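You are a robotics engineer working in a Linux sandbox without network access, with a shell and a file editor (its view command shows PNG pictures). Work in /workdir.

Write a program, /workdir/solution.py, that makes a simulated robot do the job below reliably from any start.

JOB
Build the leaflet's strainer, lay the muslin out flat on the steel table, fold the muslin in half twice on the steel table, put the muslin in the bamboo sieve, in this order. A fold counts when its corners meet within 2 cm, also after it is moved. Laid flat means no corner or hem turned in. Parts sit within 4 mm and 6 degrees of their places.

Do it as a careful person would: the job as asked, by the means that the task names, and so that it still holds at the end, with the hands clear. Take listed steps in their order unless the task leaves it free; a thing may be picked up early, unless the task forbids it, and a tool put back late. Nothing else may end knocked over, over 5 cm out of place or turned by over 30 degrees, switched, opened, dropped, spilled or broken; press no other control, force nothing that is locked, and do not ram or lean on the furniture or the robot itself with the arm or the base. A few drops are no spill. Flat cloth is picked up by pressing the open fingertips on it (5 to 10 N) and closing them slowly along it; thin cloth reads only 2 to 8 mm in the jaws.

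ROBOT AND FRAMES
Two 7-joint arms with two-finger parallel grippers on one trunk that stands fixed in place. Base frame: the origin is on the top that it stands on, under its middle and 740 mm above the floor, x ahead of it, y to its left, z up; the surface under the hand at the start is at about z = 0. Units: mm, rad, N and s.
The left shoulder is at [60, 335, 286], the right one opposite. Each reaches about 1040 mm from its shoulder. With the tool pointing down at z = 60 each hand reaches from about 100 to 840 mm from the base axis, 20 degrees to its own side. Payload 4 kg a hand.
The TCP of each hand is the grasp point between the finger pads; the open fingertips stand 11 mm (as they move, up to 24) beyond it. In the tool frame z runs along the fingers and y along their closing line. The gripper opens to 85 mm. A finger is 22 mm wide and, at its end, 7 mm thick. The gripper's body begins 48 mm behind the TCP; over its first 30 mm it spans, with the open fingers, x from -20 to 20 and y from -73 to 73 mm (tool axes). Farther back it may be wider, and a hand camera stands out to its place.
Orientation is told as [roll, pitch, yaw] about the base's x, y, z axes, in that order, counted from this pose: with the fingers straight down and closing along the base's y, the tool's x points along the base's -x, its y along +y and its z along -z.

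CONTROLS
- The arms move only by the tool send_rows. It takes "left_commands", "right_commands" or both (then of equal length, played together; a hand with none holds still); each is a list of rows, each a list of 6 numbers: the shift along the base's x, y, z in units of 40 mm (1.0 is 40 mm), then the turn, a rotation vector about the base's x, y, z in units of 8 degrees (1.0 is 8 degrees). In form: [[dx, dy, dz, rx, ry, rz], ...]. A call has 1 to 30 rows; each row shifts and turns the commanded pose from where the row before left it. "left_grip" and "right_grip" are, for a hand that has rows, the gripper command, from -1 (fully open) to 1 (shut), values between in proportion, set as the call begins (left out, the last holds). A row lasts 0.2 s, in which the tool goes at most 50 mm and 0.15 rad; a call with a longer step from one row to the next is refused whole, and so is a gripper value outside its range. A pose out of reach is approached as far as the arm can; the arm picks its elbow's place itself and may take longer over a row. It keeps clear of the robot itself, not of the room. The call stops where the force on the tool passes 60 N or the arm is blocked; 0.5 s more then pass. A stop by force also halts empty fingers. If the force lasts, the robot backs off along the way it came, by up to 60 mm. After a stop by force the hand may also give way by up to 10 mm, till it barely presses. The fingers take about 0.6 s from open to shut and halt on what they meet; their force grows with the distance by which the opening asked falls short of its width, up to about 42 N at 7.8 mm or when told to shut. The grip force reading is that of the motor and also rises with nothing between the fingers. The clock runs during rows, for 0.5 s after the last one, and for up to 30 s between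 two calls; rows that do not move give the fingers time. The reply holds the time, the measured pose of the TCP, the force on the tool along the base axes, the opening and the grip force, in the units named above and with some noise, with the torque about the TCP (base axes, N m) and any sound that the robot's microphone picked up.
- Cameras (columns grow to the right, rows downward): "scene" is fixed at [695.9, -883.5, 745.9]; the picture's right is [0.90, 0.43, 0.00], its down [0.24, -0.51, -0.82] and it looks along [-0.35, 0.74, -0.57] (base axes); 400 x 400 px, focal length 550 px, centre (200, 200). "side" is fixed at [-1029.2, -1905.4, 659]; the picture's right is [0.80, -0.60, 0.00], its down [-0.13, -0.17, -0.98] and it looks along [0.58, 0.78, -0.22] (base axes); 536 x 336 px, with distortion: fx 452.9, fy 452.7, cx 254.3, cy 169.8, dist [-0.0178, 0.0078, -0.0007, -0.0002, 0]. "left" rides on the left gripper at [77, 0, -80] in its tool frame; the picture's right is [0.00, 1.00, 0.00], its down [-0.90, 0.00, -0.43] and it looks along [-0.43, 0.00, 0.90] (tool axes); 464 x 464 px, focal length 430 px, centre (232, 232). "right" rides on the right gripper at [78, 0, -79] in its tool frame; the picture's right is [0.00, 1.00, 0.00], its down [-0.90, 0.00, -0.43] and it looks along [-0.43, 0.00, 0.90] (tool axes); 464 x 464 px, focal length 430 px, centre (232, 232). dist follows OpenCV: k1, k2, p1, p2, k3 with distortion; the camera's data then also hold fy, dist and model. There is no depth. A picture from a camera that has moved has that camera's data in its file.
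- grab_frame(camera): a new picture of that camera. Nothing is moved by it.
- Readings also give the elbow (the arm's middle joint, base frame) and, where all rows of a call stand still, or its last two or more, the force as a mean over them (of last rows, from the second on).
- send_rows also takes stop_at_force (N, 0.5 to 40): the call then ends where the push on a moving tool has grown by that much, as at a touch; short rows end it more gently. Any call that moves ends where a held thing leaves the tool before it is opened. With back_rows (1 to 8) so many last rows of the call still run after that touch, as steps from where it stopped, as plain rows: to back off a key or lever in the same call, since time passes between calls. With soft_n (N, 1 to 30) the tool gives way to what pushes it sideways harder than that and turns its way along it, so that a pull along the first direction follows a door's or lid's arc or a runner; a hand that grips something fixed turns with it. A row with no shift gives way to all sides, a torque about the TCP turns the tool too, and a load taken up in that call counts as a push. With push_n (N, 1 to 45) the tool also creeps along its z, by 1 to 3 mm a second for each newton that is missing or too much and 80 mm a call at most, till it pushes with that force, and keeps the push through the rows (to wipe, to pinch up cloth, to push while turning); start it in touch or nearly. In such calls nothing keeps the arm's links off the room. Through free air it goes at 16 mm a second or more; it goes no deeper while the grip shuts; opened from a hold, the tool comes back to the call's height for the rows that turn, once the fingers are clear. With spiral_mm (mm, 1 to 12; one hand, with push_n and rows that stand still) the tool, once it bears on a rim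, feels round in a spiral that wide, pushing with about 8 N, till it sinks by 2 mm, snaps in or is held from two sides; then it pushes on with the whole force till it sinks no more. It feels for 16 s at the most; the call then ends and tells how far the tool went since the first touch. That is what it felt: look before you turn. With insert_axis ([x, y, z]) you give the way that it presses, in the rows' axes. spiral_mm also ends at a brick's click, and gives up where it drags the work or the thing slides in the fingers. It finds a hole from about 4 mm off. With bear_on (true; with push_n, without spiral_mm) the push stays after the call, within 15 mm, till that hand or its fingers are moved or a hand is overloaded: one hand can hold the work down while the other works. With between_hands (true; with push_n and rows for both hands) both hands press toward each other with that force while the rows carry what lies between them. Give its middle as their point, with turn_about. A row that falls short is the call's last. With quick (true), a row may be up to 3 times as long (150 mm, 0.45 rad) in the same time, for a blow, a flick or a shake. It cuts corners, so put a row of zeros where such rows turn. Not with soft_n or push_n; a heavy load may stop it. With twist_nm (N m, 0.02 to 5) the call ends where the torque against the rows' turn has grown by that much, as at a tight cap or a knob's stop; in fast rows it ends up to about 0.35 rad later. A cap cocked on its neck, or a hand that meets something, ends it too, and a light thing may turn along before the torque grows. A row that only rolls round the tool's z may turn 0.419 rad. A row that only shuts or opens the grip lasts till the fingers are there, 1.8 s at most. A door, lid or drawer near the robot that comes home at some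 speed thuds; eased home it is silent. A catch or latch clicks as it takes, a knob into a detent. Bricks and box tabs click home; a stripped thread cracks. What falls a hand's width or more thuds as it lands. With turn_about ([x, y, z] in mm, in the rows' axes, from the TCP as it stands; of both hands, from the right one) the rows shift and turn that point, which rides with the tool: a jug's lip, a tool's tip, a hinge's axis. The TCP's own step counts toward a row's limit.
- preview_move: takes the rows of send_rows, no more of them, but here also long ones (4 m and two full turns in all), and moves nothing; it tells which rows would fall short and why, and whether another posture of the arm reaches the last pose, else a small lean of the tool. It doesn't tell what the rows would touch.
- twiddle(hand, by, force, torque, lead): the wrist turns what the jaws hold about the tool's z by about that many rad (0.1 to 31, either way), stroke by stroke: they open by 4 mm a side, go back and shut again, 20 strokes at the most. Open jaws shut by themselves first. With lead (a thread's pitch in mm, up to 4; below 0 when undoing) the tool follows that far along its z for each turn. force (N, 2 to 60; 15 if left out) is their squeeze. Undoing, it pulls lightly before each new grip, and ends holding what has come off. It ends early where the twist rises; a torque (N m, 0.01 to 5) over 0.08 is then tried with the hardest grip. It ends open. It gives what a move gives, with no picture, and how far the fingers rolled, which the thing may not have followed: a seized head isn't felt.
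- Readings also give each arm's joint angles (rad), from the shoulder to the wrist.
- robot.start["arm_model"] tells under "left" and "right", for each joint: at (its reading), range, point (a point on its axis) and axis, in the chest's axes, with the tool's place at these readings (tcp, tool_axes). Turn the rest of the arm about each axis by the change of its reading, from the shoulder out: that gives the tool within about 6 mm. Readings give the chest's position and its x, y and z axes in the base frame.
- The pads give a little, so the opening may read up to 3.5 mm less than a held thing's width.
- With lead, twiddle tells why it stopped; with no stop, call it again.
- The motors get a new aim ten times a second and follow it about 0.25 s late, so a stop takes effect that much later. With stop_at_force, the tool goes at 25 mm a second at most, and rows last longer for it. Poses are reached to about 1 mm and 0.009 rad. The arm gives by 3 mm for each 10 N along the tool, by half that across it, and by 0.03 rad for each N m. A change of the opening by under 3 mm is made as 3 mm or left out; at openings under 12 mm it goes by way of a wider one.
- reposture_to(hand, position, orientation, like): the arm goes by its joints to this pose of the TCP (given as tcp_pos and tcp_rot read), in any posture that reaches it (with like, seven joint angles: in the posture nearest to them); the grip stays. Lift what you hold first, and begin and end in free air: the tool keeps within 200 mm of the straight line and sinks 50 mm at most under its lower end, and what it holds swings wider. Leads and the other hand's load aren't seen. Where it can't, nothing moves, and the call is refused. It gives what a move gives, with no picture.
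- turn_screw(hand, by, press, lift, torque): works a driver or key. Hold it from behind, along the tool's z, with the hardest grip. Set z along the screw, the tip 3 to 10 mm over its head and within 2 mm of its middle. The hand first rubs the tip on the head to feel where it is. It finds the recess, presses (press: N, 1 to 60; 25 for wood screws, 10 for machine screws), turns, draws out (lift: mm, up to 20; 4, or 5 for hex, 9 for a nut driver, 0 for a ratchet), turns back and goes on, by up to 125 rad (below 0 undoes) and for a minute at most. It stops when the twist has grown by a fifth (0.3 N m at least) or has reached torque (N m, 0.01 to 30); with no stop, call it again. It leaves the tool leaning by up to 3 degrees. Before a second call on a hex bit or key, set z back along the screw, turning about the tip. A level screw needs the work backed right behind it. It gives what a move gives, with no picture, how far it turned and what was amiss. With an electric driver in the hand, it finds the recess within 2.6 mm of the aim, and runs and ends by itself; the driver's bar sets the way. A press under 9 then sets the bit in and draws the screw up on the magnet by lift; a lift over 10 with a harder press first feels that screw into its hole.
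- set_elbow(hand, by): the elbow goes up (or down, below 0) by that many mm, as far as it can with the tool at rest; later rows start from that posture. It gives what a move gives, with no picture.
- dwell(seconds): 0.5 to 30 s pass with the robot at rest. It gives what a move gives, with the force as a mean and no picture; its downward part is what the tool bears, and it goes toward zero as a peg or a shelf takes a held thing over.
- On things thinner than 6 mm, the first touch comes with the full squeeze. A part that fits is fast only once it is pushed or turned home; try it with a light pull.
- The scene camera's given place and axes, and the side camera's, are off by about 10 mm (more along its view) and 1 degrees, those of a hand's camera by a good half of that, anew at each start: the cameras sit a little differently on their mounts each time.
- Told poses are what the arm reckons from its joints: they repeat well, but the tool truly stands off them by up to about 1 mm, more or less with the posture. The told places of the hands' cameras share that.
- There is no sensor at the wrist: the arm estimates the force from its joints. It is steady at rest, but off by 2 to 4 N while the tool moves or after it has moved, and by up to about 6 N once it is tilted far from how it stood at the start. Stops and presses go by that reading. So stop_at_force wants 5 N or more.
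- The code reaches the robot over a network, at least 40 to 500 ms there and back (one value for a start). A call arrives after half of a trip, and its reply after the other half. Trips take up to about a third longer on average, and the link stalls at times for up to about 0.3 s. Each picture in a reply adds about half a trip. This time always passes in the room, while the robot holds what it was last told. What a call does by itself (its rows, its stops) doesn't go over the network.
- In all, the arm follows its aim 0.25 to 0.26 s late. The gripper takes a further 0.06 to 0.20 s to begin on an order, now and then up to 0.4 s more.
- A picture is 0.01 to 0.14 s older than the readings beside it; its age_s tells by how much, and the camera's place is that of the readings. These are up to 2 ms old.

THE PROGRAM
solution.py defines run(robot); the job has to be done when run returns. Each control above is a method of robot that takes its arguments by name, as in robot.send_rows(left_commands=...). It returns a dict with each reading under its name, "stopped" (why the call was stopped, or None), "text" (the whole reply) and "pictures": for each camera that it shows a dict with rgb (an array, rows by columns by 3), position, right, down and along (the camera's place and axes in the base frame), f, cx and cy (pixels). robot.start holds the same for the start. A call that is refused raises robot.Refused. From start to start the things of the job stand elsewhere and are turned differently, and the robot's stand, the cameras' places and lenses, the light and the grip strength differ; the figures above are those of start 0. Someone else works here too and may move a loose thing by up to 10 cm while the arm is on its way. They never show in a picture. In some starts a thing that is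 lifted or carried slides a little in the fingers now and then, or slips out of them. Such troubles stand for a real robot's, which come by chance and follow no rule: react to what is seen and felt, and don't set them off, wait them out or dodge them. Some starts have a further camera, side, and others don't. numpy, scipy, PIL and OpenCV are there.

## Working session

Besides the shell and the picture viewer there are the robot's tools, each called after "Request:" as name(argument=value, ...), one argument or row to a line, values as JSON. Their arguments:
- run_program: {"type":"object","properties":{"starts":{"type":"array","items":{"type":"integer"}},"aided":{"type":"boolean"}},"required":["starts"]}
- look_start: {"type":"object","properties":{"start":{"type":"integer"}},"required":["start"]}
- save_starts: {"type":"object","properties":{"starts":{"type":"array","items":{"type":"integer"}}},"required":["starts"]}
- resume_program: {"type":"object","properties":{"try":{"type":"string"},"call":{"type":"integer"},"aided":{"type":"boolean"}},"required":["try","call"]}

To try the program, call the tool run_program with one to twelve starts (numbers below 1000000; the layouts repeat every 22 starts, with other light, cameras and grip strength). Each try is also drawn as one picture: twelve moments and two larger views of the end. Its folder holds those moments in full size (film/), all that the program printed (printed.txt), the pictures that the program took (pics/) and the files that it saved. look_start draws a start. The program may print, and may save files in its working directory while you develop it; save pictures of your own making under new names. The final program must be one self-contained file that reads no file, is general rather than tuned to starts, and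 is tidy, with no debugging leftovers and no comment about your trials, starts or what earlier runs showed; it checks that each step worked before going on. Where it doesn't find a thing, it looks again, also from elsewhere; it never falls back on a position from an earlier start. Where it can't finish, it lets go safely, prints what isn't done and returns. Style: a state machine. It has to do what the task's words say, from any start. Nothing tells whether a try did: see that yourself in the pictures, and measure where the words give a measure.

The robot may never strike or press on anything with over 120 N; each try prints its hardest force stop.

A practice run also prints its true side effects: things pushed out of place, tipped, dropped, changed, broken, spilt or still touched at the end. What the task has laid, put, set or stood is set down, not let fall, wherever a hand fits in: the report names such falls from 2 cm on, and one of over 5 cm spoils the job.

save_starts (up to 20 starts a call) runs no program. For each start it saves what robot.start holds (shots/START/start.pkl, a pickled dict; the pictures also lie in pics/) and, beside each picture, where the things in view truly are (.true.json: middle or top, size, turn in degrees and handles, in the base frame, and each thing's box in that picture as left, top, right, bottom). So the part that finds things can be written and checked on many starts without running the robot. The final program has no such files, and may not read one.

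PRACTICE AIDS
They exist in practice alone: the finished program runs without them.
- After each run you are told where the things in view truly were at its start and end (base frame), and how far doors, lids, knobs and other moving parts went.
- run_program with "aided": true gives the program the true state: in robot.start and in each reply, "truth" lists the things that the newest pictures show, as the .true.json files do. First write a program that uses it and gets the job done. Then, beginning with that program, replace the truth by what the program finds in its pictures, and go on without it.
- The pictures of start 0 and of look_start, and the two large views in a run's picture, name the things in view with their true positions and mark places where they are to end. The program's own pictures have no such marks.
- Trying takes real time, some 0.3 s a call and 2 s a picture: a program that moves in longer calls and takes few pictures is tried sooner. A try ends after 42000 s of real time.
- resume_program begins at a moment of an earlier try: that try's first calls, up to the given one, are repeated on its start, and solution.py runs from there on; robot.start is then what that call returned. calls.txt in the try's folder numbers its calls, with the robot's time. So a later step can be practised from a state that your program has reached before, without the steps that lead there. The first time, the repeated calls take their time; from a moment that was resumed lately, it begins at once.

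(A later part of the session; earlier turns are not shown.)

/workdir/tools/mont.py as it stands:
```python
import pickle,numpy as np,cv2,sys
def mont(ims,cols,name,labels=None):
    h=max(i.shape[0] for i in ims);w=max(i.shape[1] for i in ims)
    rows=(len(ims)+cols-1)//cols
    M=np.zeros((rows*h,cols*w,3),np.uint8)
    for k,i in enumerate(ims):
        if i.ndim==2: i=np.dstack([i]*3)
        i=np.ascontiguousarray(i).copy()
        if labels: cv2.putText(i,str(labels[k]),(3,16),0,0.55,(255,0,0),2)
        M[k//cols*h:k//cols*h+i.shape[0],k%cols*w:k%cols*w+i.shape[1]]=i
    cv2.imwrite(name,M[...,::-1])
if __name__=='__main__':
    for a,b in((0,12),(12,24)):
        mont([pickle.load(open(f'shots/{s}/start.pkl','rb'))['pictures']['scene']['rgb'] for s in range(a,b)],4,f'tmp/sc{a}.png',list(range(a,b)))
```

```bash
cd /workdir && cat src/40_motion.py
```

```text
# ---------------------------------------------------------------- room and reach

SHOULDER = {hand: np.array([60.0, 335.0 * SIDE[hand], 286.0]) for hand in HANDS}
UPPER_ARM, FOREARM, HAND_LENGTH = 421, 314, 310
WIDE_OPEN, PINCH_OPENING = 85, 36
FINGERTIPS = 24   # how far the shut fingertips stand beyond the grasp point
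PARKED = {"left": pose(400, 420, 320, 150), "right": pose(400, -440, 320, 210)}
ASIDE = pose(300, -640, 420, 150)   # the right hand's place while the left one is over the pan


def holding(tip):
    """The hand's pose in which its fingertips have this pose, with their lowest edge at its height."""
    edge = np.abs(axes_of(tip)[2, :2]) @ [11, 8]
    return pose(*to_base(tip, [0, 0, FINGERTIPS]) + [0, 0, edge], *tip[3:])


def fingertips(p):
    return to_base(p, [0, 0, -FINGERTIPS])[:2]


def hand_balls(p, opening):
    """Balls (x, y, z, radius) that fill a hand, its camera and its wrist."""
    finger = opening / 2
    balls = [(-78, 0, 100, 20), (45, 0, 105, 24), (0, 0, 125, 40), (0, 0, 175, 38), (0, 0, 225, 38),
             (0, 0, 275, 48), (0, 0, 310, 55)]
    for side in (-1, 1):
        balls += [(-55, 28 * side, 155, 26), (0, 48 * side, 72, 22), (0, (finger + 18) * side, 32, 17),
                  (0, (finger + 2) * side, -6, 10)]
    balls = np.array(balls, float)
    return np.column_stack([to_base(p, balls[:, :3]), balls[:, 3]])


def gap(balls, others):
    return (length(balls[:, None, :3] - others[:, :3]) - balls[:, None, 3] - others[:, 3]).min()


def wrist_of(hand, p):
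    """Where the wrist is, from the shoulder."""
    return to_base(p, [0, 0, HAND_LENGTH]) - SHOULDER[hand]


def unwound(hand, p):
    """The pose with its yaw counted within the one turn that the wrist can make."""
    bearing = heading(wrist_of(hand, p))
    return pose(*p[:3], bearing + (p[3] - bearing) % 360, *p[4:])


def forearm_to(wrist):
    """The forearm's direction, with the elbow up."""
    reach = length(wrist)
    bend = np.clip((FOREARM ** 2 + reach ** 2 - UPPER_ARM ** 2) / (2 * FOREARM * reach), -1, 1)
    slope = np.arcsin(wrist[2] / reach) - np.arccos(bend)
    return np.append(unit(wrist[:2]) * np.cos(slope), np.sin(slope))


def arm_balls(hand, p, opening):
    """Balls that fill an arm and its hand."""
    wrist = wrist_of(hand, p)
    elbow = wrist - FOREARM * forearm_to(wrist)
    points = np.vstack([between(wrist, elbow, 4), between(elbow, 0.5 * elbow, 2)])
    return np.vstack([hand_balls(p, opening), np.column_stack([points + SHOULDER[hand], np.full(len(points), 55)])])


def strain(hand, p):
    """0 where the arm takes this pose with ease, 1 or more at its limits."""
    wrist = wrist_of(hand, p)
    reach, out = length(wrist), length(wrist[:2])
    kink = np.degrees(np.arccos(np.clip(-forearm_to(wrist) @ axes_of(p)[:, 2], -1, 1)))
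    twist = abs(p[3] - heading(wrist) - 180)
    return max(0.0, (300 - reach) / 45, (reach - 680) / 42, (270 - out) / 110, (kink - 95) / 20,
               (twist - 140) / 30, (abs(heading(wrist)) - 80) / 30)


class Room:
    """What the hands have to keep clear of."""

    POSTS = ((0, 0, 62, 120), (0, 0, 35, 800), (60, 330, 50, 340), (60, -330, 50, 340))  # x, y, radius, height

    def __init__(self):
        self.wall, self.right_edge, self.left_edge = np.inf, -np.inf, np.inf
        self.things = []

    def distances(self, points, ignore=()):
        """From each point to the nearest obstacle other than the table top."""
        nearest = self.wall - points[:, 0]
        for x, y, radius, height in self.POSTS:
            nearest = np.minimum(nearest, np.maximum(length(points[:, :2] - [x, y]) - radius, points[:, 2] - height))
        for thing in self.things:
            if thing not in ignore:
                local = to_local(thing.pose, points)
                for low, high in np.transpose(thing.shape.boxes, (0, 2, 1)):
                    beyond = np.maximum(low - local, local - high)
                    nearest = np.minimum(nearest, length(np.maximum(beyond, 0)) + np.minimum(beyond.max(axis=1), 0))
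        return nearest

    def solids(self):
        """The corners of everything that may block a view."""
        ring = direction(np.arange(0, 360, 30)).T
        posts = [np.vstack([at_height([x, y] + radius * ring, z) for z in (0, min(height, 340))])
                 for x, y, radius, height in self.POSTS]
        return posts + [thing.solids(4)[0] if thing.shape is LEAFLET else np.vstack(thing.solids(4)) for thing in self.things]

    def clearance(self, balls, ignore=()):
        return (self.distances(balls[:, :3], ignore) - balls[:, 3]).min()


def awkwardness(room, poses, ignore=()):
    """Near 0 where the hands take these poses with ease and in the clear, over 1 at the limit."""
    cost, bodies = 0.0, []
    for hand, p in poses.items():
        balls = arm_balls(hand, p, PINCH_OPENING)
        radii = balls[:, 3]
        off_table = np.where(radii > 10, np.maximum(balls[:, 2], balls[:, 1] - room.left_edge), np.inf)
        free = np.minimum(room.distances(balls[:, :3], ignore), off_table) - radii
        cost += strain(hand, p) ** 4 + 7 * max(0, 1 - (free / np.clip(1.3 * radii - 5, 12, 32)).min()) ** 2
        bodies.append(balls)
    if len(poses) > 1:
        crossed = (poses["right"] - poses["left"])[1]
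        cost += (max(0, 35 - gap(*bodies)) / 18) ** 2 + (max(0, crossed) / 200) ** 2
    return cost


def find_way(start, goal, clear, moving):
    """Waypoints for a pair of hands: straight, else over the top, else where branches from both ends meet."""
    if clear(start, goal):
        return [goal]
    trees = [[start]], [[goal]]
    for rise in (0, 70, 150):
        up, over = start.copy(), goal.copy()
        up[:, 2] = over[:, 2] = np.maximum(start, goal)[:, 2] + rise * moving[:, 0]
        if clear(start, up) and clear(goal, over):
            if clear(up, over):
                return [up, over, goal]
            trees[0].append([start, up])
            trees[1].append([goal, over])
    chance = np.random.default_rng(0)
    for k in range(2500):
        near, far = trees[k % 2], trees[1 - k % 2]
        branch = near[int(len(near) * chance.random() ** 2)]
        stride = chance.normal(size=(2, 6)) * pose(70, 70, 60, 25) * chance.random()
        node = branch[-1] + chance.random((2, 6)) ** 3 * (far[0][0] - branch[-1]) + moving * stride
        if clear(branch[-1], node):
            near.append(branch + [node])
            other = min(far, key=lambda other: length(other[-1] - node).sum() * (1 + chance.random()))
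            if clear(node, other[-1]):
                way, kept = (near[-1] + other[::-1])[::1 - 2 * (k % 2)], [0]
                while kept[-1] < len(way) - 1:
                    reached = (j for j in range(len(way) - 1, kept[-1] + 1, -1) if clear(way[kept[-1]], way[j]))
                    kept.append(next(reached, kept[-1] + 1))
                return [way[j] for j in kept[1:]]
    return None


def eye_pose(target, distance, yaw, tilt=0.0):
    """The hand's pose in which its camera looks at the target, so far tilted from straight down."""
    p = pose(yaw=yaw, pitch=25.5 - tilt)
    p[:3] = to_base(pose(*target, yaw, -tilt), [0, 0, distance]) - axes_of(p) @ [-77, 0, 80]
    return p


# ---------------------------------------------------------------- the arms

class Slipped(Setback):
    """What a hand held has left it."""


class Arms:
    def __init__(self, robot, room):
        self.robot, self.room = robot, room
        self.readings = robot.start
        self.mounts = {hand: pose() for hand in HANDS}
        self.casts = {}
        self.last_yaw = {hand: 180.0 for hand in HANDS}

    def pose(self, hand):
        roll, pitch, yaw = np.degrees(self.readings[hand + "_tcp_rot"])
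        yaw = self.last_yaw[hand] + wrap(yaw - self.last_yaw[hand])
        return pose(*self.readings[hand + "_tcp_pos"], yaw, pitch, roll)

    def opening(self, hand):
        return self.readings[hand + "_gripper_width"]

    def force(self, hand):
        return np.array(self.readings[hand + "_contact_force"], float)

    def balls(self, hand):
        return hand_balls(self.pose(hand), self.opening(hand))

    def play(self, paths, grips=None, despite_slips=False, **options):
        """Takes the hands through their poses, one a row. Tells whether a touch ended it early."""
        options.update({hand + "_grip": 1 - 2 * opening / WIDE_OPEN for hand, opening in (grips or {}).items()})
        done, aims = 0, {hand: self.pose(hand) for hand in paths}
        while done < max(map(len, paths.values())):
            commands = {}
            for hand, path in paths.items():
                poses = np.vstack([aims[hand], path[done:done + 30]])
                turns = Rotation.from_matrix([axes_of(b) @ axes_of(a).T for a, b in zip(poses, poses[1:])])
                rows = np.hstack([np.diff(poses[:, :3], axis=0) / 40, turns.as_rotvec(degrees=True) / 8])
                commands[hand + "_commands"], aims[hand] = rows.tolist(), poses[-1]
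            self.readings = self.robot.send_rows(**commands, **options)
            stopped = self.readings["stopped"]
            row = re.search(r"stopped in row (\d+)", self.readings["text"])
            done += int(row[1]) if row else 30
            self.last_yaw.update({hand: path[:done][-1][YAW] for hand, path in paths.items()})
            if stopped and "left the tool" in stopped:
                if not despite_slips:
                    raise Slipped(stopped)
                aims = {hand: self.pose(hand) for hand in paths}
            elif stopped:
                if not options.keys() & {"stop_at_force", "spiral_mm"}:
                    raise Setback(stopped)
                return True
        return False

    def move(self, routes, step=45.0, grips=None, rest=1, **options):
        """Moves each hand in straight lines through its pose or poses, `step` mm a row."""
        routes = {hand: np.vstack([self.pose(hand), route]) for hand, route in routes.items()}
        paths = {hand: [] for hand in routes}
        for k in range(1, max(map(len, routes.values()))):
            legs = {hand: route[[min(k - 1, len(route) - 1), min(k, len(route) - 1)]] for hand, route in routes.items()}
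            count = max(max(length((b - a)[:3]) / step, length((b - a)[3:]) / 7.5) for a, b in legs.values())
            for hand, (a, b) in legs.items():
                paths[hand].extend(between(a, b, int(count) + 1))
        return self.play({hand: path + path[-1:] * rest for hand, path in paths.items()}, grips, **options)

    def shift(self, hands, by, **options):
        return self.move({hand: self.pose(hand) + pose(*by) for hand in hands}, **options)

    def grip(self, hands, opening, **options):
        self.shift(hands, (0, 0, 0), grips={hand: opening for hand in hands}, **{"rest": 0, **options})

    def route(self, goals, opening=None, load=None, ignore=()):
        """For each of these hands, the poses by which it gets to its goal in the clear, with the balls of its load."""
        start = np.array([self.pose(hand) for hand in HANDS])
        goal = np.array([goals.get(hand, p) for hand, p in zip(HANDS, start)])

        def trouble(pair):
            bodies, values = [], []
            for hand, p in zip(HANDS, pair):
                balls = arm_balls(hand, p, opening if hand in goals and opening else self.opening(hand))
                if hand in goals and load is not None:
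                    balls = np.vstack([balls, np.column_stack([to_base(p, load[:, :3]), load[:, 3]])])
                if hand in goals:
                    values += [15 - self.room.clearance(balls, ignore), 70 - (balls[:, 2] - balls[:, 3]).min(),
                               30 * (strain(hand, p) - 0.9)]
                bodies.append(balls)
            return np.array(values + [20 - gap(*bodies)])

        ends = [(end, np.maximum(trouble(end), 0) + 2) for end in (start, goal)]

        def limits(pair):
            """Only near its ends may the way be as tight as they are."""
            return np.max([tight if length((pair - end)[:, :3]).max() < 90 else np.minimum(tight, 10) for end, tight in ends], axis=0)

        def clear(a, b):
            pairs = between(a, b, int(length(b - a).max() / 20) + 1)
            return all((trouble(pair) < limits(pair)).all() for pair in itertools.chain(pairs[::-5], pairs))

        way = find_way(start, goal, clear, np.array([[hand in goals] for hand in HANDS]))
        if way is None:
            raise Setback("there is no clear way for the hands")
        return {hand: [pair[HANDS.index(hand)] for pair in way] for hand in goals}

    def travel(self, goals, opening=None):
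        """Takes empty hands through free air, and straightens an arm whose elbow has drifted on the way."""
        grips = None if opening is None else {hand: opening for hand in goals}
        self.move(self.route(goals, opening), grips=grips, rest=2)
        for hand, goal in goals.items():
            awry = abs(self.readings[hand + "_joint angles"][2]) > 0.9 or length(self.pose(hand) - goal) > 8
            balls = self.balls(hand)
            if awry and goal[2] > 200 and min(self.room.clearance(balls), gap(balls, self.balls(OTHER[hand]))) > 90:
                with suppress(self.robot.Refused):
                    self.reposture(hand, goal)
        self.check_arrival(goals)

    def check_arrival(self, goals):
        for hand, goal in goals.items():
            if length(self.pose(hand) - goal) > 8:
                raise Setback(f"the {hand} hand fell short of its place")

    def reposture(self, hand, p):
        """Goes to a pose in free air, with the elbow up and the wrist unwound."""
        bearing = heading(wrist_of(hand, p))
        like = [-SIDE[hand] * np.radians(bearing), 0.2, 0, 1.6, 0, 1.3, -SIDE[hand] * np.radians(p[3] - bearing - 180)]
        self.readings = self.robot.reposture_to(hand=hand, position=p[:3].tolist(), like=[float(v) for v in like],
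                                                orientation=np.radians(wrap(p[:2:-1])).tolist())
        self.last_yaw[hand] = p[3]

    def park(self, *hands):
        away = {hand: PARKED[hand] for hand in hands if length(self.pose(hand) - PARKED[hand]) > 8}
        if away:
            self.travel(away)

    def drag(self, hand, path, opening):
        """Presses the fingertips on what lies under them in the first of these poses, and slides it through the others."""
        self.park(OTHER[hand])
        self.travel({hand: path[0] + pose(z=90)}, opening)
        self.move({hand: path[0] + pose(z=30)}, rest=0)
        self.move({hand: path[0] + pose(z=4)}, step=10, stop_at_force=9)
        self.shift([hand], (0, 0, 0), rest=6, push_n=7)
        self.move({hand: self.pose(hand) + np.subtract(path[1:], path[0])}, step=14, push_n=7, despite_slips=True)
        self.shift([hand], (0, 0, 90), step=25, despite_slips=True)

    def settle(self):
        """Sets down whatever the hands hold, and lifts them clear."""
        holders = [hand for hand in HANDS if 0.4 < self.opening(hand) < 22]
        if holders:
            self.shift(holders, (0, 0, 28 - min(self.pose(hand)[2] for hand in holders)), step=10,
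                       stop_at_force=9, despite_slips=True)
            self.grip(holders, PINCH_OPENING, rest=1)
        low = [hand for hand in HANDS if self.pose(hand)[2] < 200]
        if low:
            self.shift(low, (0, 0, 70), step=25)

    def viewpoint(self, hand, target, distance, yaws=range(0, 360, 30), tilts=(0, 12, 25)):
        """The easiest pose for looking at the target, from nearer if need be. The first of the tilts is preferred."""
        def cost(p):
            balls = hand_balls(p, WIDE_OPEN)
            tight = max(0, 30 - self.room.clearance(balls), 50 - gap(balls, self.balls(OTHER[hand])))
            return (3 * strain(hand, p) ** 2 + tight / 10 + abs(p[3] - self.pose(hand)[3]) / 400
                    + abs(p[4] - poses[0][4]) / 60)

        for nearer in range(0, 121, 30):
            poses = [unwound(hand, eye_pose(target, distance - nearer, yaw, tilt)) for tilt in tilts for yaw in yaws]
            best = min(poses, key=cost)
            if strain(hand, best) < 0.85:
                break
        return best

    def look(self, hand):
        picture = self.robot.grab_frame(camera=hand)["pictures"][hand]
        view = View(picture, hand, self.mounts[hand], self.casts.get(hand))
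        for box in finger_boxes(self.opening(hand)):
            view.hide(to_base(self.pose(hand), box_corners(box)))
        for *centre, radius in self.balls(OTHER[hand]):
            view.hide(centre + box_corners([(-radius, radius)] * 3) @ view.told_axes.T)
        return view

    def look_from(self, viewpoints):
        self.travel(viewpoints, WIDE_OPEN)
        return [self.look(hand) for hand in viewpoints]

    def look_at(self, hand, *where, **how):
        return self.look_from({hand: self.viewpoint(hand, *where, **how)})[0]
```

```bash
cd /workdir && cat src/10_geometry.py src/30_outline.py; cat tools/ort.py tools/fs.py tools/pk.py; ls runs | tail -14
```

```text
"""Builds the strainer, spreads the muslin, folds it twice and lays it in the sieve.

Lengths are in mm and angles in degrees, in the base frame. A pose is an array
[x, y, z, yaw, pitch, roll]; for a thing, x, y, z is the middle of its underside.
"""
import copy
import itertools
import re
from collections import Counter
from contextlib import suppress
from dataclasses import dataclass, field
from enum import Enum
from functools import cached_property
from typing import Callable

import cv2
import numpy as np
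from scipy.ndimage import gaussian_filter1d
from scipy.optimize import least_squares
from scipy.signal import find_peaks
from scipy.spatial.transform import Rotation

HANDS = ("left", "right")
OTHER = {"left": "right", "right": "left"}
SIDE = {"left": 1, "right": -1}
YAW, PITCH, ROLL = 3, 4, 5


class Setback(Exception):
    """A step did not work, but may be tried again."""


# ---------------------------------------------------------------- geometry

def pose(x=0.0, y=0.0, z=0.0, yaw=0.0, pitch=0.0, roll=0.0):
    return np.array([x, y, z, yaw, pitch, roll], float)


def axes_of(p):
    """The rotation matrix of a pose."""
    (cy, cp, cr), (sy, sp, sr) = np.cos(np.radians(p[3:])), np.sin(np.radians(p[3:]))
    return np.array([[cy * cp, cy * sp * sr - sy * cr, cy * sp * cr + sy * sr],
                     [sy * cp, sy * sp * sr + cy * cr, sy * sp * cr - cy * sr],
                     [-sp, cp * sr, cp * cr]])


def to_base(p, points):
    return np.asarray(points, float) @ axes_of(p).T + p[:3]


def to_local(p, points):
    return (np.asarray(points, float) - p[:3]) @ axes_of(p)


def pose_from(place, axes, yaw_near):
    roll, pitch, yaw = Rotation.from_matrix(axes).as_euler("xyz", degrees=True)
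    return pose(*place, yaw_near + wrap(yaw - yaw_near), pitch, roll)


def placed(frame, local):
    """A pose that is given in this frame, in the base frame."""
    return pose_from(to_base(frame, local[:3]), axes_of(frame) @ axes_of(local), frame[3] + local[3])


def seen_from(frame, p):
    """A pose that is given in the base frame, in this frame."""
    return pose_from(to_local(frame, p[:3]), axes_of(frame).T @ axes_of(p), p[3] - frame[3])


def wrap(angle, period=360.0):
    return (angle + period / 2) % period - period / 2


def length(v):
    return np.linalg.norm(v, axis=-1)


def unit(v):
    v = np.asarray(v, float)
    return v / (length(v)[..., None] + 1e-9)


def heading(v):
    return np.degrees(np.arctan2(v[1], v[0]))


def direction(angle):
    return np.array([np.cos(np.radians(angle)), np.sin(np.radians(angle))])


def across(v):
    """A vector of the plane, turned a quarter to the left."""
    return np.stack([-v[..., 1], v[..., 0]], axis=-1)


def at_height(points, z):
    points = np.asarray(points, float)[..., :2]
    return np.concatenate([points, np.broadcast_to(z, points.shape[:-1])[..., None]], axis=-1)


def box_corners(box):
    return np.array(list(itertools.product(*box)), float)


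def between(a, b, count):
    """So many evenly spaced poses after a, up to b."""
    return a + np.multiply.outer(np.arange(1, count + 1) / count, b - a)


# ---------------------------------------------------------------- the muslin's outline

FINE = Grid((-20, -340), (700, 520), 1.5)


@dataclass
class Tip:
    """A place where the outline comes to a point."""
    place: np.ndarray
    outward: np.ndarray
    angle: float
    index: int


@dataclass
class Outline:
    points: np.ndarray   # 2 mm apart, anticlockwise
    hidden: np.ndarray   # those of them beyond which no camera could see

    @cached_property
    def area(self):
        return cv2.contourArea(self.points)

    @cached_property
    def middle(self):
        moments = cv2.moments(self.points)
        return np.array([moments["m10"], moments["m01"]]) / moments["m00"]

    @cached_property
    def box(self):
        """The corners of the smallest rectangle round it, anticlockwise, with a long side first."""
        corners = cv2.boxPoints(cv2.minAreaRect(self.points)).astype(float)
        corners = corners[np.argsort(heading((corners - corners.mean(axis=0)).T))]
        return np.roll(corners, -length(np.diff(corners[:3], axis=0)).argmax(), axis=0)

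    @cached_property
    def size(self):
        return length(np.diff(self.box[:3], axis=0))

    @cached_property
    def corners(self):
        """Where the lines of its four sides meet, in the order of the box's corners."""
        lines = []
        for a, b in zip(self.box, np.roll(self.box, -1, axis=0)):
            along, inside = (self.points - a) @ (b - a) / length(b - a) ** 2, (self.points - self.middle) @ across(b - a)
            side = self.points[(np.abs(along - 0.5) < 0.38) & (inside < 0)]
            way, point = cv2.fitLine(side, cv2.DIST_HUBER, 0, 0.01, 0.01).reshape(2, 2)
            lines.append(np.cross([*point, 1], [*way, 0]))
        meetings = np.cross(np.roll(lines, 1, axis=0), lines)
        return meetings[:, :2] / meetings[:, 2:]

    @cached_property
    def sides(self):
        return length(np.roll(self.corners, -1, axis=0) - self.corners)

    @cached_property
    def dents(self):
        """How far the outline stays from each of its corners."""
        return length(self.corners[:, None] - self.points).min(axis=1)

    @cached_property
    def tips(self):
        behind, ahead = (unit(sum(np.roll(self.points, way * k, axis=0) - self.points for k in range(8, 22)))
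                         for way in (1, -1))
        angles = (heading(behind.T) - heading(ahead.T)) % 360
        sharpest = np.min([np.roll(angles, k) for k in range(-11, 12)], axis=0)
        return [Tip(self.points[k].astype(float), -unit(behind[k] + ahead[k]), angles[k], k)
                for k in np.flatnonzero((angles == sharpest) & (angles < 155))]

    def stretch(self, first, second):
        """The outline's points from one tip on to another."""
        return np.roll(self.points, -first.index, axis=0)[:(second.index - first.index) % len(self.points) + 1]


def find_cloth(views, room):
    """The outline of what is warm in colour in every view of it and has a sharp edge, unlike the steel's reflections."""
    x, y = FINE.points.transpose(2, 0, 1)
    on_table = (x < room.wall - 10) & (y < room.left_edge - 6)
    maps, proofs = [], 0
    for view in views:
        for solid in room.solids():
            view.hide(solid)
        glare = cv2.GaussianBlur(view.rgb[..., 0], (0, 0), 0.8) > 246
        maps.append(view.from_above(np.maximum(view.warmth, np.where(glare, 0.06, -1)), FINE, 2))
        proofs = proofs + view.from_above(2 - glare, FINE, 2)[0]
    seen = on_table & (proofs > 1.5)
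    warmth = np.min([np.where(clear, warm, 1) for warm, clear in maps], axis=0) * seen
    disc = cv2.getStructuringElement(cv2.MORPH_ELLIPSE, (9, 9))
    smooth = cv2.GaussianBlur(warmth, (0, 0), 1)
    contrast = np.max([cv2.morphologyEx(cv2.GaussianBlur(warm, (0, 0), 1), cv2.MORPH_GRADIENT, disc)
                       * cv2.erode(np.uint8(clear), disc, iterations=2) for warm, clear in maps], axis=0)
    best, core = 3.0, None
    for level in np.arange(0.015, 0.061, 0.005):
        patches = cv2.morphologyEx(np.uint8((smooth > level) & (smooth < 0.13)), cv2.MORPH_OPEN, np.ones((3, 3)))
        for rim in cv2.findContours(patches, cv2.RETR_EXTERNAL, cv2.CHAIN_APPROX_NONE)[0]:
            score = (np.minimum(contrast[rim[:, 0, 1], rim[:, 0, 0]], 0.06) - 0.025).sum()
            if score > best and cv2.contourArea(rim) * FINE.cell ** 2 > 2500:
                best, core = score, cv2.fillPoly(np.zeros_like(patches), [rim], 1)
    if core is None:
        return None
    high, low = cv2.dilate(smooth, disc), cv2.erode(smooth, disc)
    edge = (2 * warmth > high + low) & (high - low > 0.025)
    cloth = (cv2.dilate(core, disc) & edge) | cv2.erode(core, np.ones((3, 3)))
    rim = max(cv2.findContours(cloth, cv2.RETR_EXTERNAL, cv2.CHAIN_APPROX_NONE)[0], key=len)[:, 0]
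    points = gaussian_filter1d(FINE.place(rim), 1.2, axis=0, mode="wrap")
    run = np.cumsum(length(points - np.roll(points, 1, axis=0)))
    points = np.column_stack([np.interp(np.arange(0, run[-1], 2), run, v, period=run[-1]) for v in points.T])
    hidden = sample(cv2.erode(np.uint8(seen), disc), FINE.pixel(points)[None])[0] < 0.5
    return Outline(np.float32(points), points[hidden])


def hem_beyond(view, point, outward, reach):
    """How far beyond the point the outermost sharp edge lies in a close view, or None. The steel's reflections are blurred."""
    steps = np.arange(-reach, reach, 0.3)
    lines = point + steps[:, None] * outward + np.arange(-8.5, 9, 0.5)[:, None, None] * across(outward)
    pixels = view.project(at_height(lines, 2))
    colours = sample(np.sqrt(view.balanced), pixels).reshape(7, 5, -1, 3).mean(axis=1)
    colours += 2 * (colours - colours.mean(axis=2, keepdims=True))
    fine, coarse = (gaussian_filter1d(colours, width, axis=1, order=1) for width in (2, 9))
    visible = cv2.erode(sample(view.clear, pixels), np.ones((1, 15))).reshape(7, 5, -1).min(axis=1) > 0.99
    found = []
    for sharpness in (length(fine) - length(coarse)) * visible:
        peaks, _ = find_peaks(sharpness, height=max(0.15, 0.2 * sharpness.max()))
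        found.extend(steps[peaks[-1:]])
    if len(found) > 3 and np.sort(np.abs(found - np.median(found)))[3] < 3:
        return np.median(found)
    return None
# ort.py COLS HALF CELL run:lookindex ...
exec(open('/workdir/tools/lib.py').read())
ims=[];lab=[]
for a in sys.argv[4:]:
    d,j=a.split(':'); d=glob.glob(f'/workdir/runs/{d}')[0]; room=room_of(d)
    l=[l for l in open(d+'/log.txt') if ' LOOK ' in l][int(j)]; n=int(l[1:].split()[0]); k=int(l.split('LOOK ')[1].split()[0])
    VS=[loadc(x,room) for x in [x for x in sorted(glob.glob(d+'/p*.pkl')) if int(x.split('/p')[-1][:-4])<=n][-k:]]
    o=find_cloth(VS,room); ims.append(ortho(VS,o,half=float(sys.argv[2]),cell=float(sys.argv[3]))); lab.append(d[-8:]+':'+str(n))
mont(ims,int(sys.argv[1]),'/workdir/tmp/v.png',lab)
# fold summary of a run: fs.py RUN [snap letters]
import sys,glob,re,json,numpy as np
AB=dict(LAY_OUT='LAY',SMOOTH='sm',SHIFT='SH',FOLD='F',WIPE='w',STOW='ST')
def corners(b):
    m=re.search(r'\[\[[-\d, \[\]]*?\]\]',b); return np.array(json.loads(m[0])) if m else None
def gaps(C,folds):
    D=np.linalg.norm(C[:,None]-C,axis=2); P=np.linalg.norm((C[:,None]-C)[...,:2],axis=2)
    if folds==2: return f'<{P.max():.0f}/{D.max():.0f}>'
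    pr=min((((0,1),(2,3)),((0,3),(1,2))),key=lambda pr:sum(D[p] for p in pr))
    return '<'+','.join(f'{P[p]:.0f}/{D[p]:.0f}' for p in pr)+'>'
for d in sorted(glob.glob(f'/workdir/runs/{sys.argv[1]}*')):
    L=open(d+'/log.txt').read().split('\n'); s='== '+d[-11:]; folds=0; last=''
    for l in L:
        n=l[1:].split(' ')[0]; b=re.sub(r'\s+',' ',l.split('] ',1)[-1])
        if b.startswith('VAR'): s+=' '+re.sub("[{}':, ]",'',b[4:])
        elif b.startswith('BUILT'): s+=' r'+re.search(r' r(\d+)',l)[1]
        elif b.startswith('STATE') and b[6:] in AB:
            if b[6:] in ('FOLD','FOLD_AGAIN','STOW'): print(s); s='  '
            s+=f' {AB[b[6:]]}'+(f'@{n}' if b[6:] not in ('SMOOTH','WIPE') else ''); folds*=b[6:]!='LAY_OUT'
        elif b.startswith('STATE') and b[6:] not in ('SURVEY','INSPECT','ADD_BATTEN','ADD_SIEVE','ASSESS','VERIFY'): s+=f' {b[6:]}@{n}'
        elif b.startswith('FOLD'): folds=int(b[5])+1; s+=f'#{folds}'
        elif b.startswith('WIPE'): s+=b[5]
        elif b.startswith('GRASP'): s+=('T' if b[6]=='4' else 'H')+('f' if 'True' in b else '')
        elif b.startswith('pinched') and folds: s+=' g'+b[9:b.index(']')].replace(' ','')
        elif b.startswith('UNREA'): s+='X'
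        elif b.startswith('stroke'): s+='.'
        elif b.startswith('snap') and len(sys.argv)>2 and b[5] in sys.argv[2] and folds==2 and corners(b) is not None: s+=f'\n      {n}{b[5]} '+str(corners(b).tolist()).replace(' ','')
        elif b.startswith('LOOK'):
            C=corners(b); s+=f' {b.split()[2][1:]}'+(gaps(C,folds) if folds and C is not None else '')
        elif b.startswith('END'): s+=' END'+(gaps(corners(b),2) if corners(b) is not None else '')
        elif b.startswith('SETBACK'):
            s+=' !'+(b[-22:] if b!=last else ''); last=b
        elif 'Error' in b: s+=' '+b
    print(s+' r'+re.search(r' r(\d+)',L[-2])[1])
import sys,pickle,cv2,numpy as np,glob,os
sys.path.insert(0,'tools')
from mont import mont
cols=int(sys.argv[1]); sc=float(sys.argv[2]); names=sys.argv[3:]
ims=[]
for n in names:
    r=pickle.load(open(n,'rb'))
    cam,p=list(r['pictures'].items())[0]
    im=cv2.resize(p['rgb'],None,fx=sc,fy=sc,interpolation=cv2.INTER_CUBIC if sc>1 else cv2.INTER_AREA)
    for t in r.get('truth') or []:
        for i,c in enumerate(t.get('own_corners',[])):
            d=np.array(c)-p['position']; z=d@p['along']
            if z>0: cv2.circle(im,(int(sc*(p['cx']+p['f']*(d@p['right'])/z)),int(sc*(p['cy']+p['f']*(d@p['down'])/z))),4,[(255,0,0),(0,200,0),(0,0,255),(255,0,255)][i],1)
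    if cam in('left','right'): im=im[::-1,::-1]
    ims.append(im)
mont(ims,cols,'tmp/v.png',[n.split('/')[-2][-7:]+' '+os.path.basename(n)[:-4] for n in names])
071_start103
072_start118
073_start130
073_start131
073_start132
073_start133
073_start134
073_start135
073_start136
073_start137
073_start138
073_start139
073_start140
073_start141
```

```bash
cd /workdir && python3 tools/fs.py 073
```

```text
== 73_start130 side1 !en is not where it was r351 .23 LAY@145T .79 LAY@160H !ell short of its place ! ! ! ! ! ! ! ! ! ! ! ! ! ! ! ! ! ! ! ! ! r737
== 73_start131 side1 !ot between the fingers r354 .23 LAY@142T .75 LAY@156H .96 w0 .92 sm.. .96
   F@195#1 g1.9,1.9 .48<8/13,45/45> w4 .48<7/8,44/44>
   F@225#2 g2.3,4.9 .27<124/124> LAY@244T .32 LAY@260T .85 w0 .94 SH@288 .95 w5 .94 r2332
== 73_start132 side1 r280 .22 LAY@119T !ot between the fingers .24 LAY@132T .55 LAY@153H .75 LAY@167T ! .75 LAY@180T .93 w0 .92 w5 .94 sm.. .94 w1 .92 w4 .93 sm. .91 LAY@263Hf .94 w0 .92 w3 .92 sm.... .93 r2336
== 73_start133 side-1 r305 .2 LAY@120T !ot between the fingers .21 LAY@135T .43 LAY@150T .56 LAY@165H !s now the measured one !s now the measured one ! ! !s now the measured one !s now the measured one !s now the measured one .31 LAY@187T .81 w0 .74 SH@220 .89 w4 !annot be slid that way SH@230 .89 w4 ! SH@245 .9 w4 ! SH@255 .89 w3 ! SH@268 .89 w4 ! SH@278 .9 w4 ! SH@288 .89 w5 ! SH@303 .95 w4 ! SH@313 .95 w3 ! SH@323 .94 w5 ! r2189
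== 73_start134 side1 r306 .21 LAY@118T .78 LAY@132H .94 w0 .91 w4 .91 SH@168 .95
   F@178#1 g2.2,1.9 .47<29/30,8/9> w4 .48<6/9,6/8>
   F@207#2 g8.9,3.7 .27<178/178> LAY@225T !s now the measured one .26 LAY@238T .25 LAY@254T .52 LAY@269H .75 r2480
== 73_start135 side1 !ot between the fingers r392 .21 LAY@142T .48 LAY@163T .87 w0 .87 w3 .88 w4 .86 sm..XX.... .92 w7 .83 w1 .85 w2 .93 smX.. .94 r2349
== 73_start136 side1 r303 .25 LAY@118T .69 LAY@133H .96 w0 .89 w3 .85 LAY@169H .94 w0 .89 w4 .9 sm..... .95
   F@234#1 g2.0,2.0 .49<6/6,4/5> w4 .49<3/3,4/6>
   F@265#2 g8.8,3.2 .27<111/111> LAY@283T !s now the measured one .27 LAY@296T .31 r2609
== 73_start137 side-1 !en is not where it was r326 .23 LAY@135T .8 LAY@150H .93 w0 .93 w5 .95
   F@187#1 g1.6,1.6 .48<15/15,87/87> w4 .48<13/13,87/87>
   F@216#2 g7.6,3.6 .28<137/137> LAY@234T .71 LAY@248H .9 w0 .89 w3 .86 w4 .85 sm..X.... .92 r2408
== 73_start138 side1 r281 .22 LAY@117T .62 LAY@133H .78 LAY@147H .89 w0 .88 w5 .9 w4 .9 sm.. .92
   F@207#1 g2.1,8.7 .49<30/30,81/81> w4 .49<36/36,82/82>
   F@237#2 g2.1,7.6 .3<199/199> LAY@255T .58 LAY@269H .9 w0 .89 w3 .86 r2306
== 73_start139 side1 r318 .27 LAY@123T .75 LAY@138H .93 w0 .95 w5 .95
   F@181#1 g2.4,1.9 .46<43/43,33/33> w4 .47<44/44,34/34>
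   F@210#2 g2.9,2.9 .29<171/172> LAY@229T .58 LAY@243H .79 LAY@258H .83 LAY@273T .86 w0 .92 r2399
== 73_start140 side1 r330 .23 LAY@122T .58 LAY@137T .75 LAY@151H .94 w0 .94 w5 .93 w4 .92 sm.... .94
   F@221#1 g1.6,1.6 .49<51/51,13/13> w4 .49<52/52,13/13>
   F@251#2 g2.4,1.9 .24<49/49> w3 .24<48/48>
   ST@282 g9.2 END<85/85> r2566
== 73_start141 side-1 r288 .19 LAY@118T .71 LAY@133H .95 w0 .75 LAY@160H .88 w0 .87 LAY@186H .94 w0 .81 LAY@215T .93 w0 .83 w5 .82 LAY@252H .92 w0 .92 w3 .84 LAY@288H .92 w0 .88 w3 .84 r2335
```

```bash
cd /workdir && for s in 131 134 136 137 138 139 140; do echo $s; grep -n ' LOOK \| FOLD \|snap' runs/073_start$s/log.txt | awk 'BEGIN{k=0} / LOOK /{printf "%d:%s ",k,$6; k++} /snap/{printf "(%s %s) ",$1,$5} END{print ""}'; done; cat tools/lib.py
```

```text
131
0:0.23 1:0.75 2:0.96 3:0.92 4:0.96 (76:[202 p) (77:[206 h) 5:0.48 6:0.48 (91:[232 p) (92:[236 h) 7:0.27 8:0.32 9:0.85 10:0.94 11:0.95 12:0.94 
134
0:0.21 1:0.78 2:0.94 3:0.91 4:0.91 5:0.95 (72:[185 p) (73:[189 h) 6:0.47 7:0.48 (86:[214 p) (87:[218 h) 8:0.27 9:0.26 10:0.25 11:0.52 12:0.75 
136
0:0.25 1:0.69 2:0.96 3:0.89 4:0.85 5:0.94 6:0.89 7:0.9 8:0.95 (96:[241 p) (97:[245 h) 9:0.49 10:0.49 (112:[272 p) (113:[276 h) 11:0.27 12:0.27 13:0.31 
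137
0:0.23 1:0.8 2:0.93 3:0.93 4:0.95 (75:[194 p) (76:[198 h) 5:0.48 6:0.48 (89:[223 p) (90:[227 h) 7:0.28 8:0.71 9:0.9 10:0.89 11:0.86 12:0.85 13:0.92 
138
0:0.22 1:0.62 2:0.78 3:0.89 4:0.88 5:0.9 6:0.9 7:0.92 (86:[214 p) (87:[218 h) 8:0.49 9:0.49 (101:[244 p) (102:[248 h) 10:0.3 11:0.58 12:0.9 13:0.89 14:0.86 
139
0:0.27 1:0.75 2:0.93 3:0.95 4:0.95 (72:[188 p) (73:[192 h) 5:0.46 6:0.47 (86:[217 p) (87:[221 h) 7:0.29 8:0.58 9:0.79 10:0.83 11:0.86 12:0.92 
140
0:0.23 1:0.58 2:0.75 3:0.94 4:0.94 5:0.93 6:0.92 7:0.94 (93:[228 p) (94:[232 h) 8:0.49 9:0.49 (108:[258 p) (109:[262 h) 10:0.24 11:0.24 (124:[299 b) (126:[303 c) (127:[307 o) (128:[309 e) 
import glob,pickle,sys,time
sys.path.insert(0,'/workdir/tools')
from mont import mont
for f in sorted(glob.glob('/workdir/src/[1-8]*.py')): exec(compile(open(f).read(),f,'exec'))
np.set_printoptions(precision=1,suppress=True,linewidth=200)
def load(f,mounts):
    r=pickle.load(open(f,'rb')); h,p=list(r['pictures'].items())[0]; a=r['arms']
    v=View(p,h,mounts[h],r.get('casts',{}).get(h)); rr=np.degrees(a[h+'_tcp_rot']); q=pose(*a[h+'_tcp_pos'],*rr[::-1])
    for b in finger_boxes(a[h+'_gripper_width']): v.hide(to_base(q,box_corners(b)))
    v.truth=r.get('truth'); v.arms=a
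    return v
def draw(v,things,sc=1):
    im=cv2.resize(v.rgb.astype(np.uint8),None,fx=sc,fy=sc,interpolation=cv2.INTER_CUBIC)
    m=cv2.resize(v.clear,im.shape[1::-1])==0; im[m]=im[m]//2+np.array([0,60,0],np.uint8)
    for t in things:
        P,_=outline_points(t,v)
        for p in v.project(to_base(t.pose,P)): cv2.circle(im,tuple(int(x) for x in np.clip((p+.5)*sc,-1e4,1e4)),0 if sc<1.5 else 1,(0,255,0),-1)
    return im
def loadp(f):
    r=pickle.load(open(f,'rb')); return load(f,r['mounts'])
def tr(v,name): return [t for t in v.truth if name in t['name'] and 'centre' in t]
def room_of(d):
    st=pickle.load(open(d+'/state.pk','rb')); room=Room(); room.wall,room.right_edge,room.left_edge=st['table']
    room.things=[Thing(s,np.array(st[s.name])) for s in (LEAFLET,PAN,SIEVE)]; return room
def loadc(f,room):
    v=loadp(f); a=v.arms; o=OTHER[v.hand]; q=pose(*a[o+'_tcp_pos'],*np.degrees(a[o+'_tcp_rot'])[::-1])
    for *c,r in hand_balls(q,a[o+'_gripper_width']): v.hide(c+box_corners([(-r,r)]*3)@v.told_axes.T)
    return v
def ortho(views,o,c=None,half=260,cell=1.6):
    c=np.round(o.middle if c is None else c); G=Grid(tuple(c-half),tuple(c+half),cell)
    ms=[(sample(v.balanced,v.project(at_height(G.points,2))),v.from_above(v.warmth,G,2)[1]) for v in views]
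    im=ms[0][0]*0.5
    for a,s in ms[::-1]: im[s]=a[s]
    im=np.clip(im,0,255).astype(np.uint8); P=lambda p:tuple(np.round(G.pixel(p)).astype(int).tolist())
    if o is not None and cell>1.3:
        for p in o.points[::2]: cv2.circle(im,P(p),0,(0,255,0),-1)
        for p in o.hidden: cv2.circle(im,P(p),1,(255,128,0),-1)
        for t in o.tips: cv2.line(im,P(t.place),P(t.place+t.outward*(170-t.angle)/3),(255,255,0),1)
    for t in tr(views[0],'muslin') if views[0].truth else []:
        for i,q in enumerate(t.get('own_corners',[])): cv2.circle(im,P(q),4,[(255,0,0),(0,200,0),(0,0,255),(255,0,255)][i],1)
    return im[::-1,::-1].copy()
```

```bash
cd /workdir && python3 tools/ort.py 4 200 1.1 '073*131:5' '073*134:6' '073*136:9' '073*137:5' '073*138:8' '073*139:5' '073*140:8' '073*140:10'
```

```text
(no output)
```

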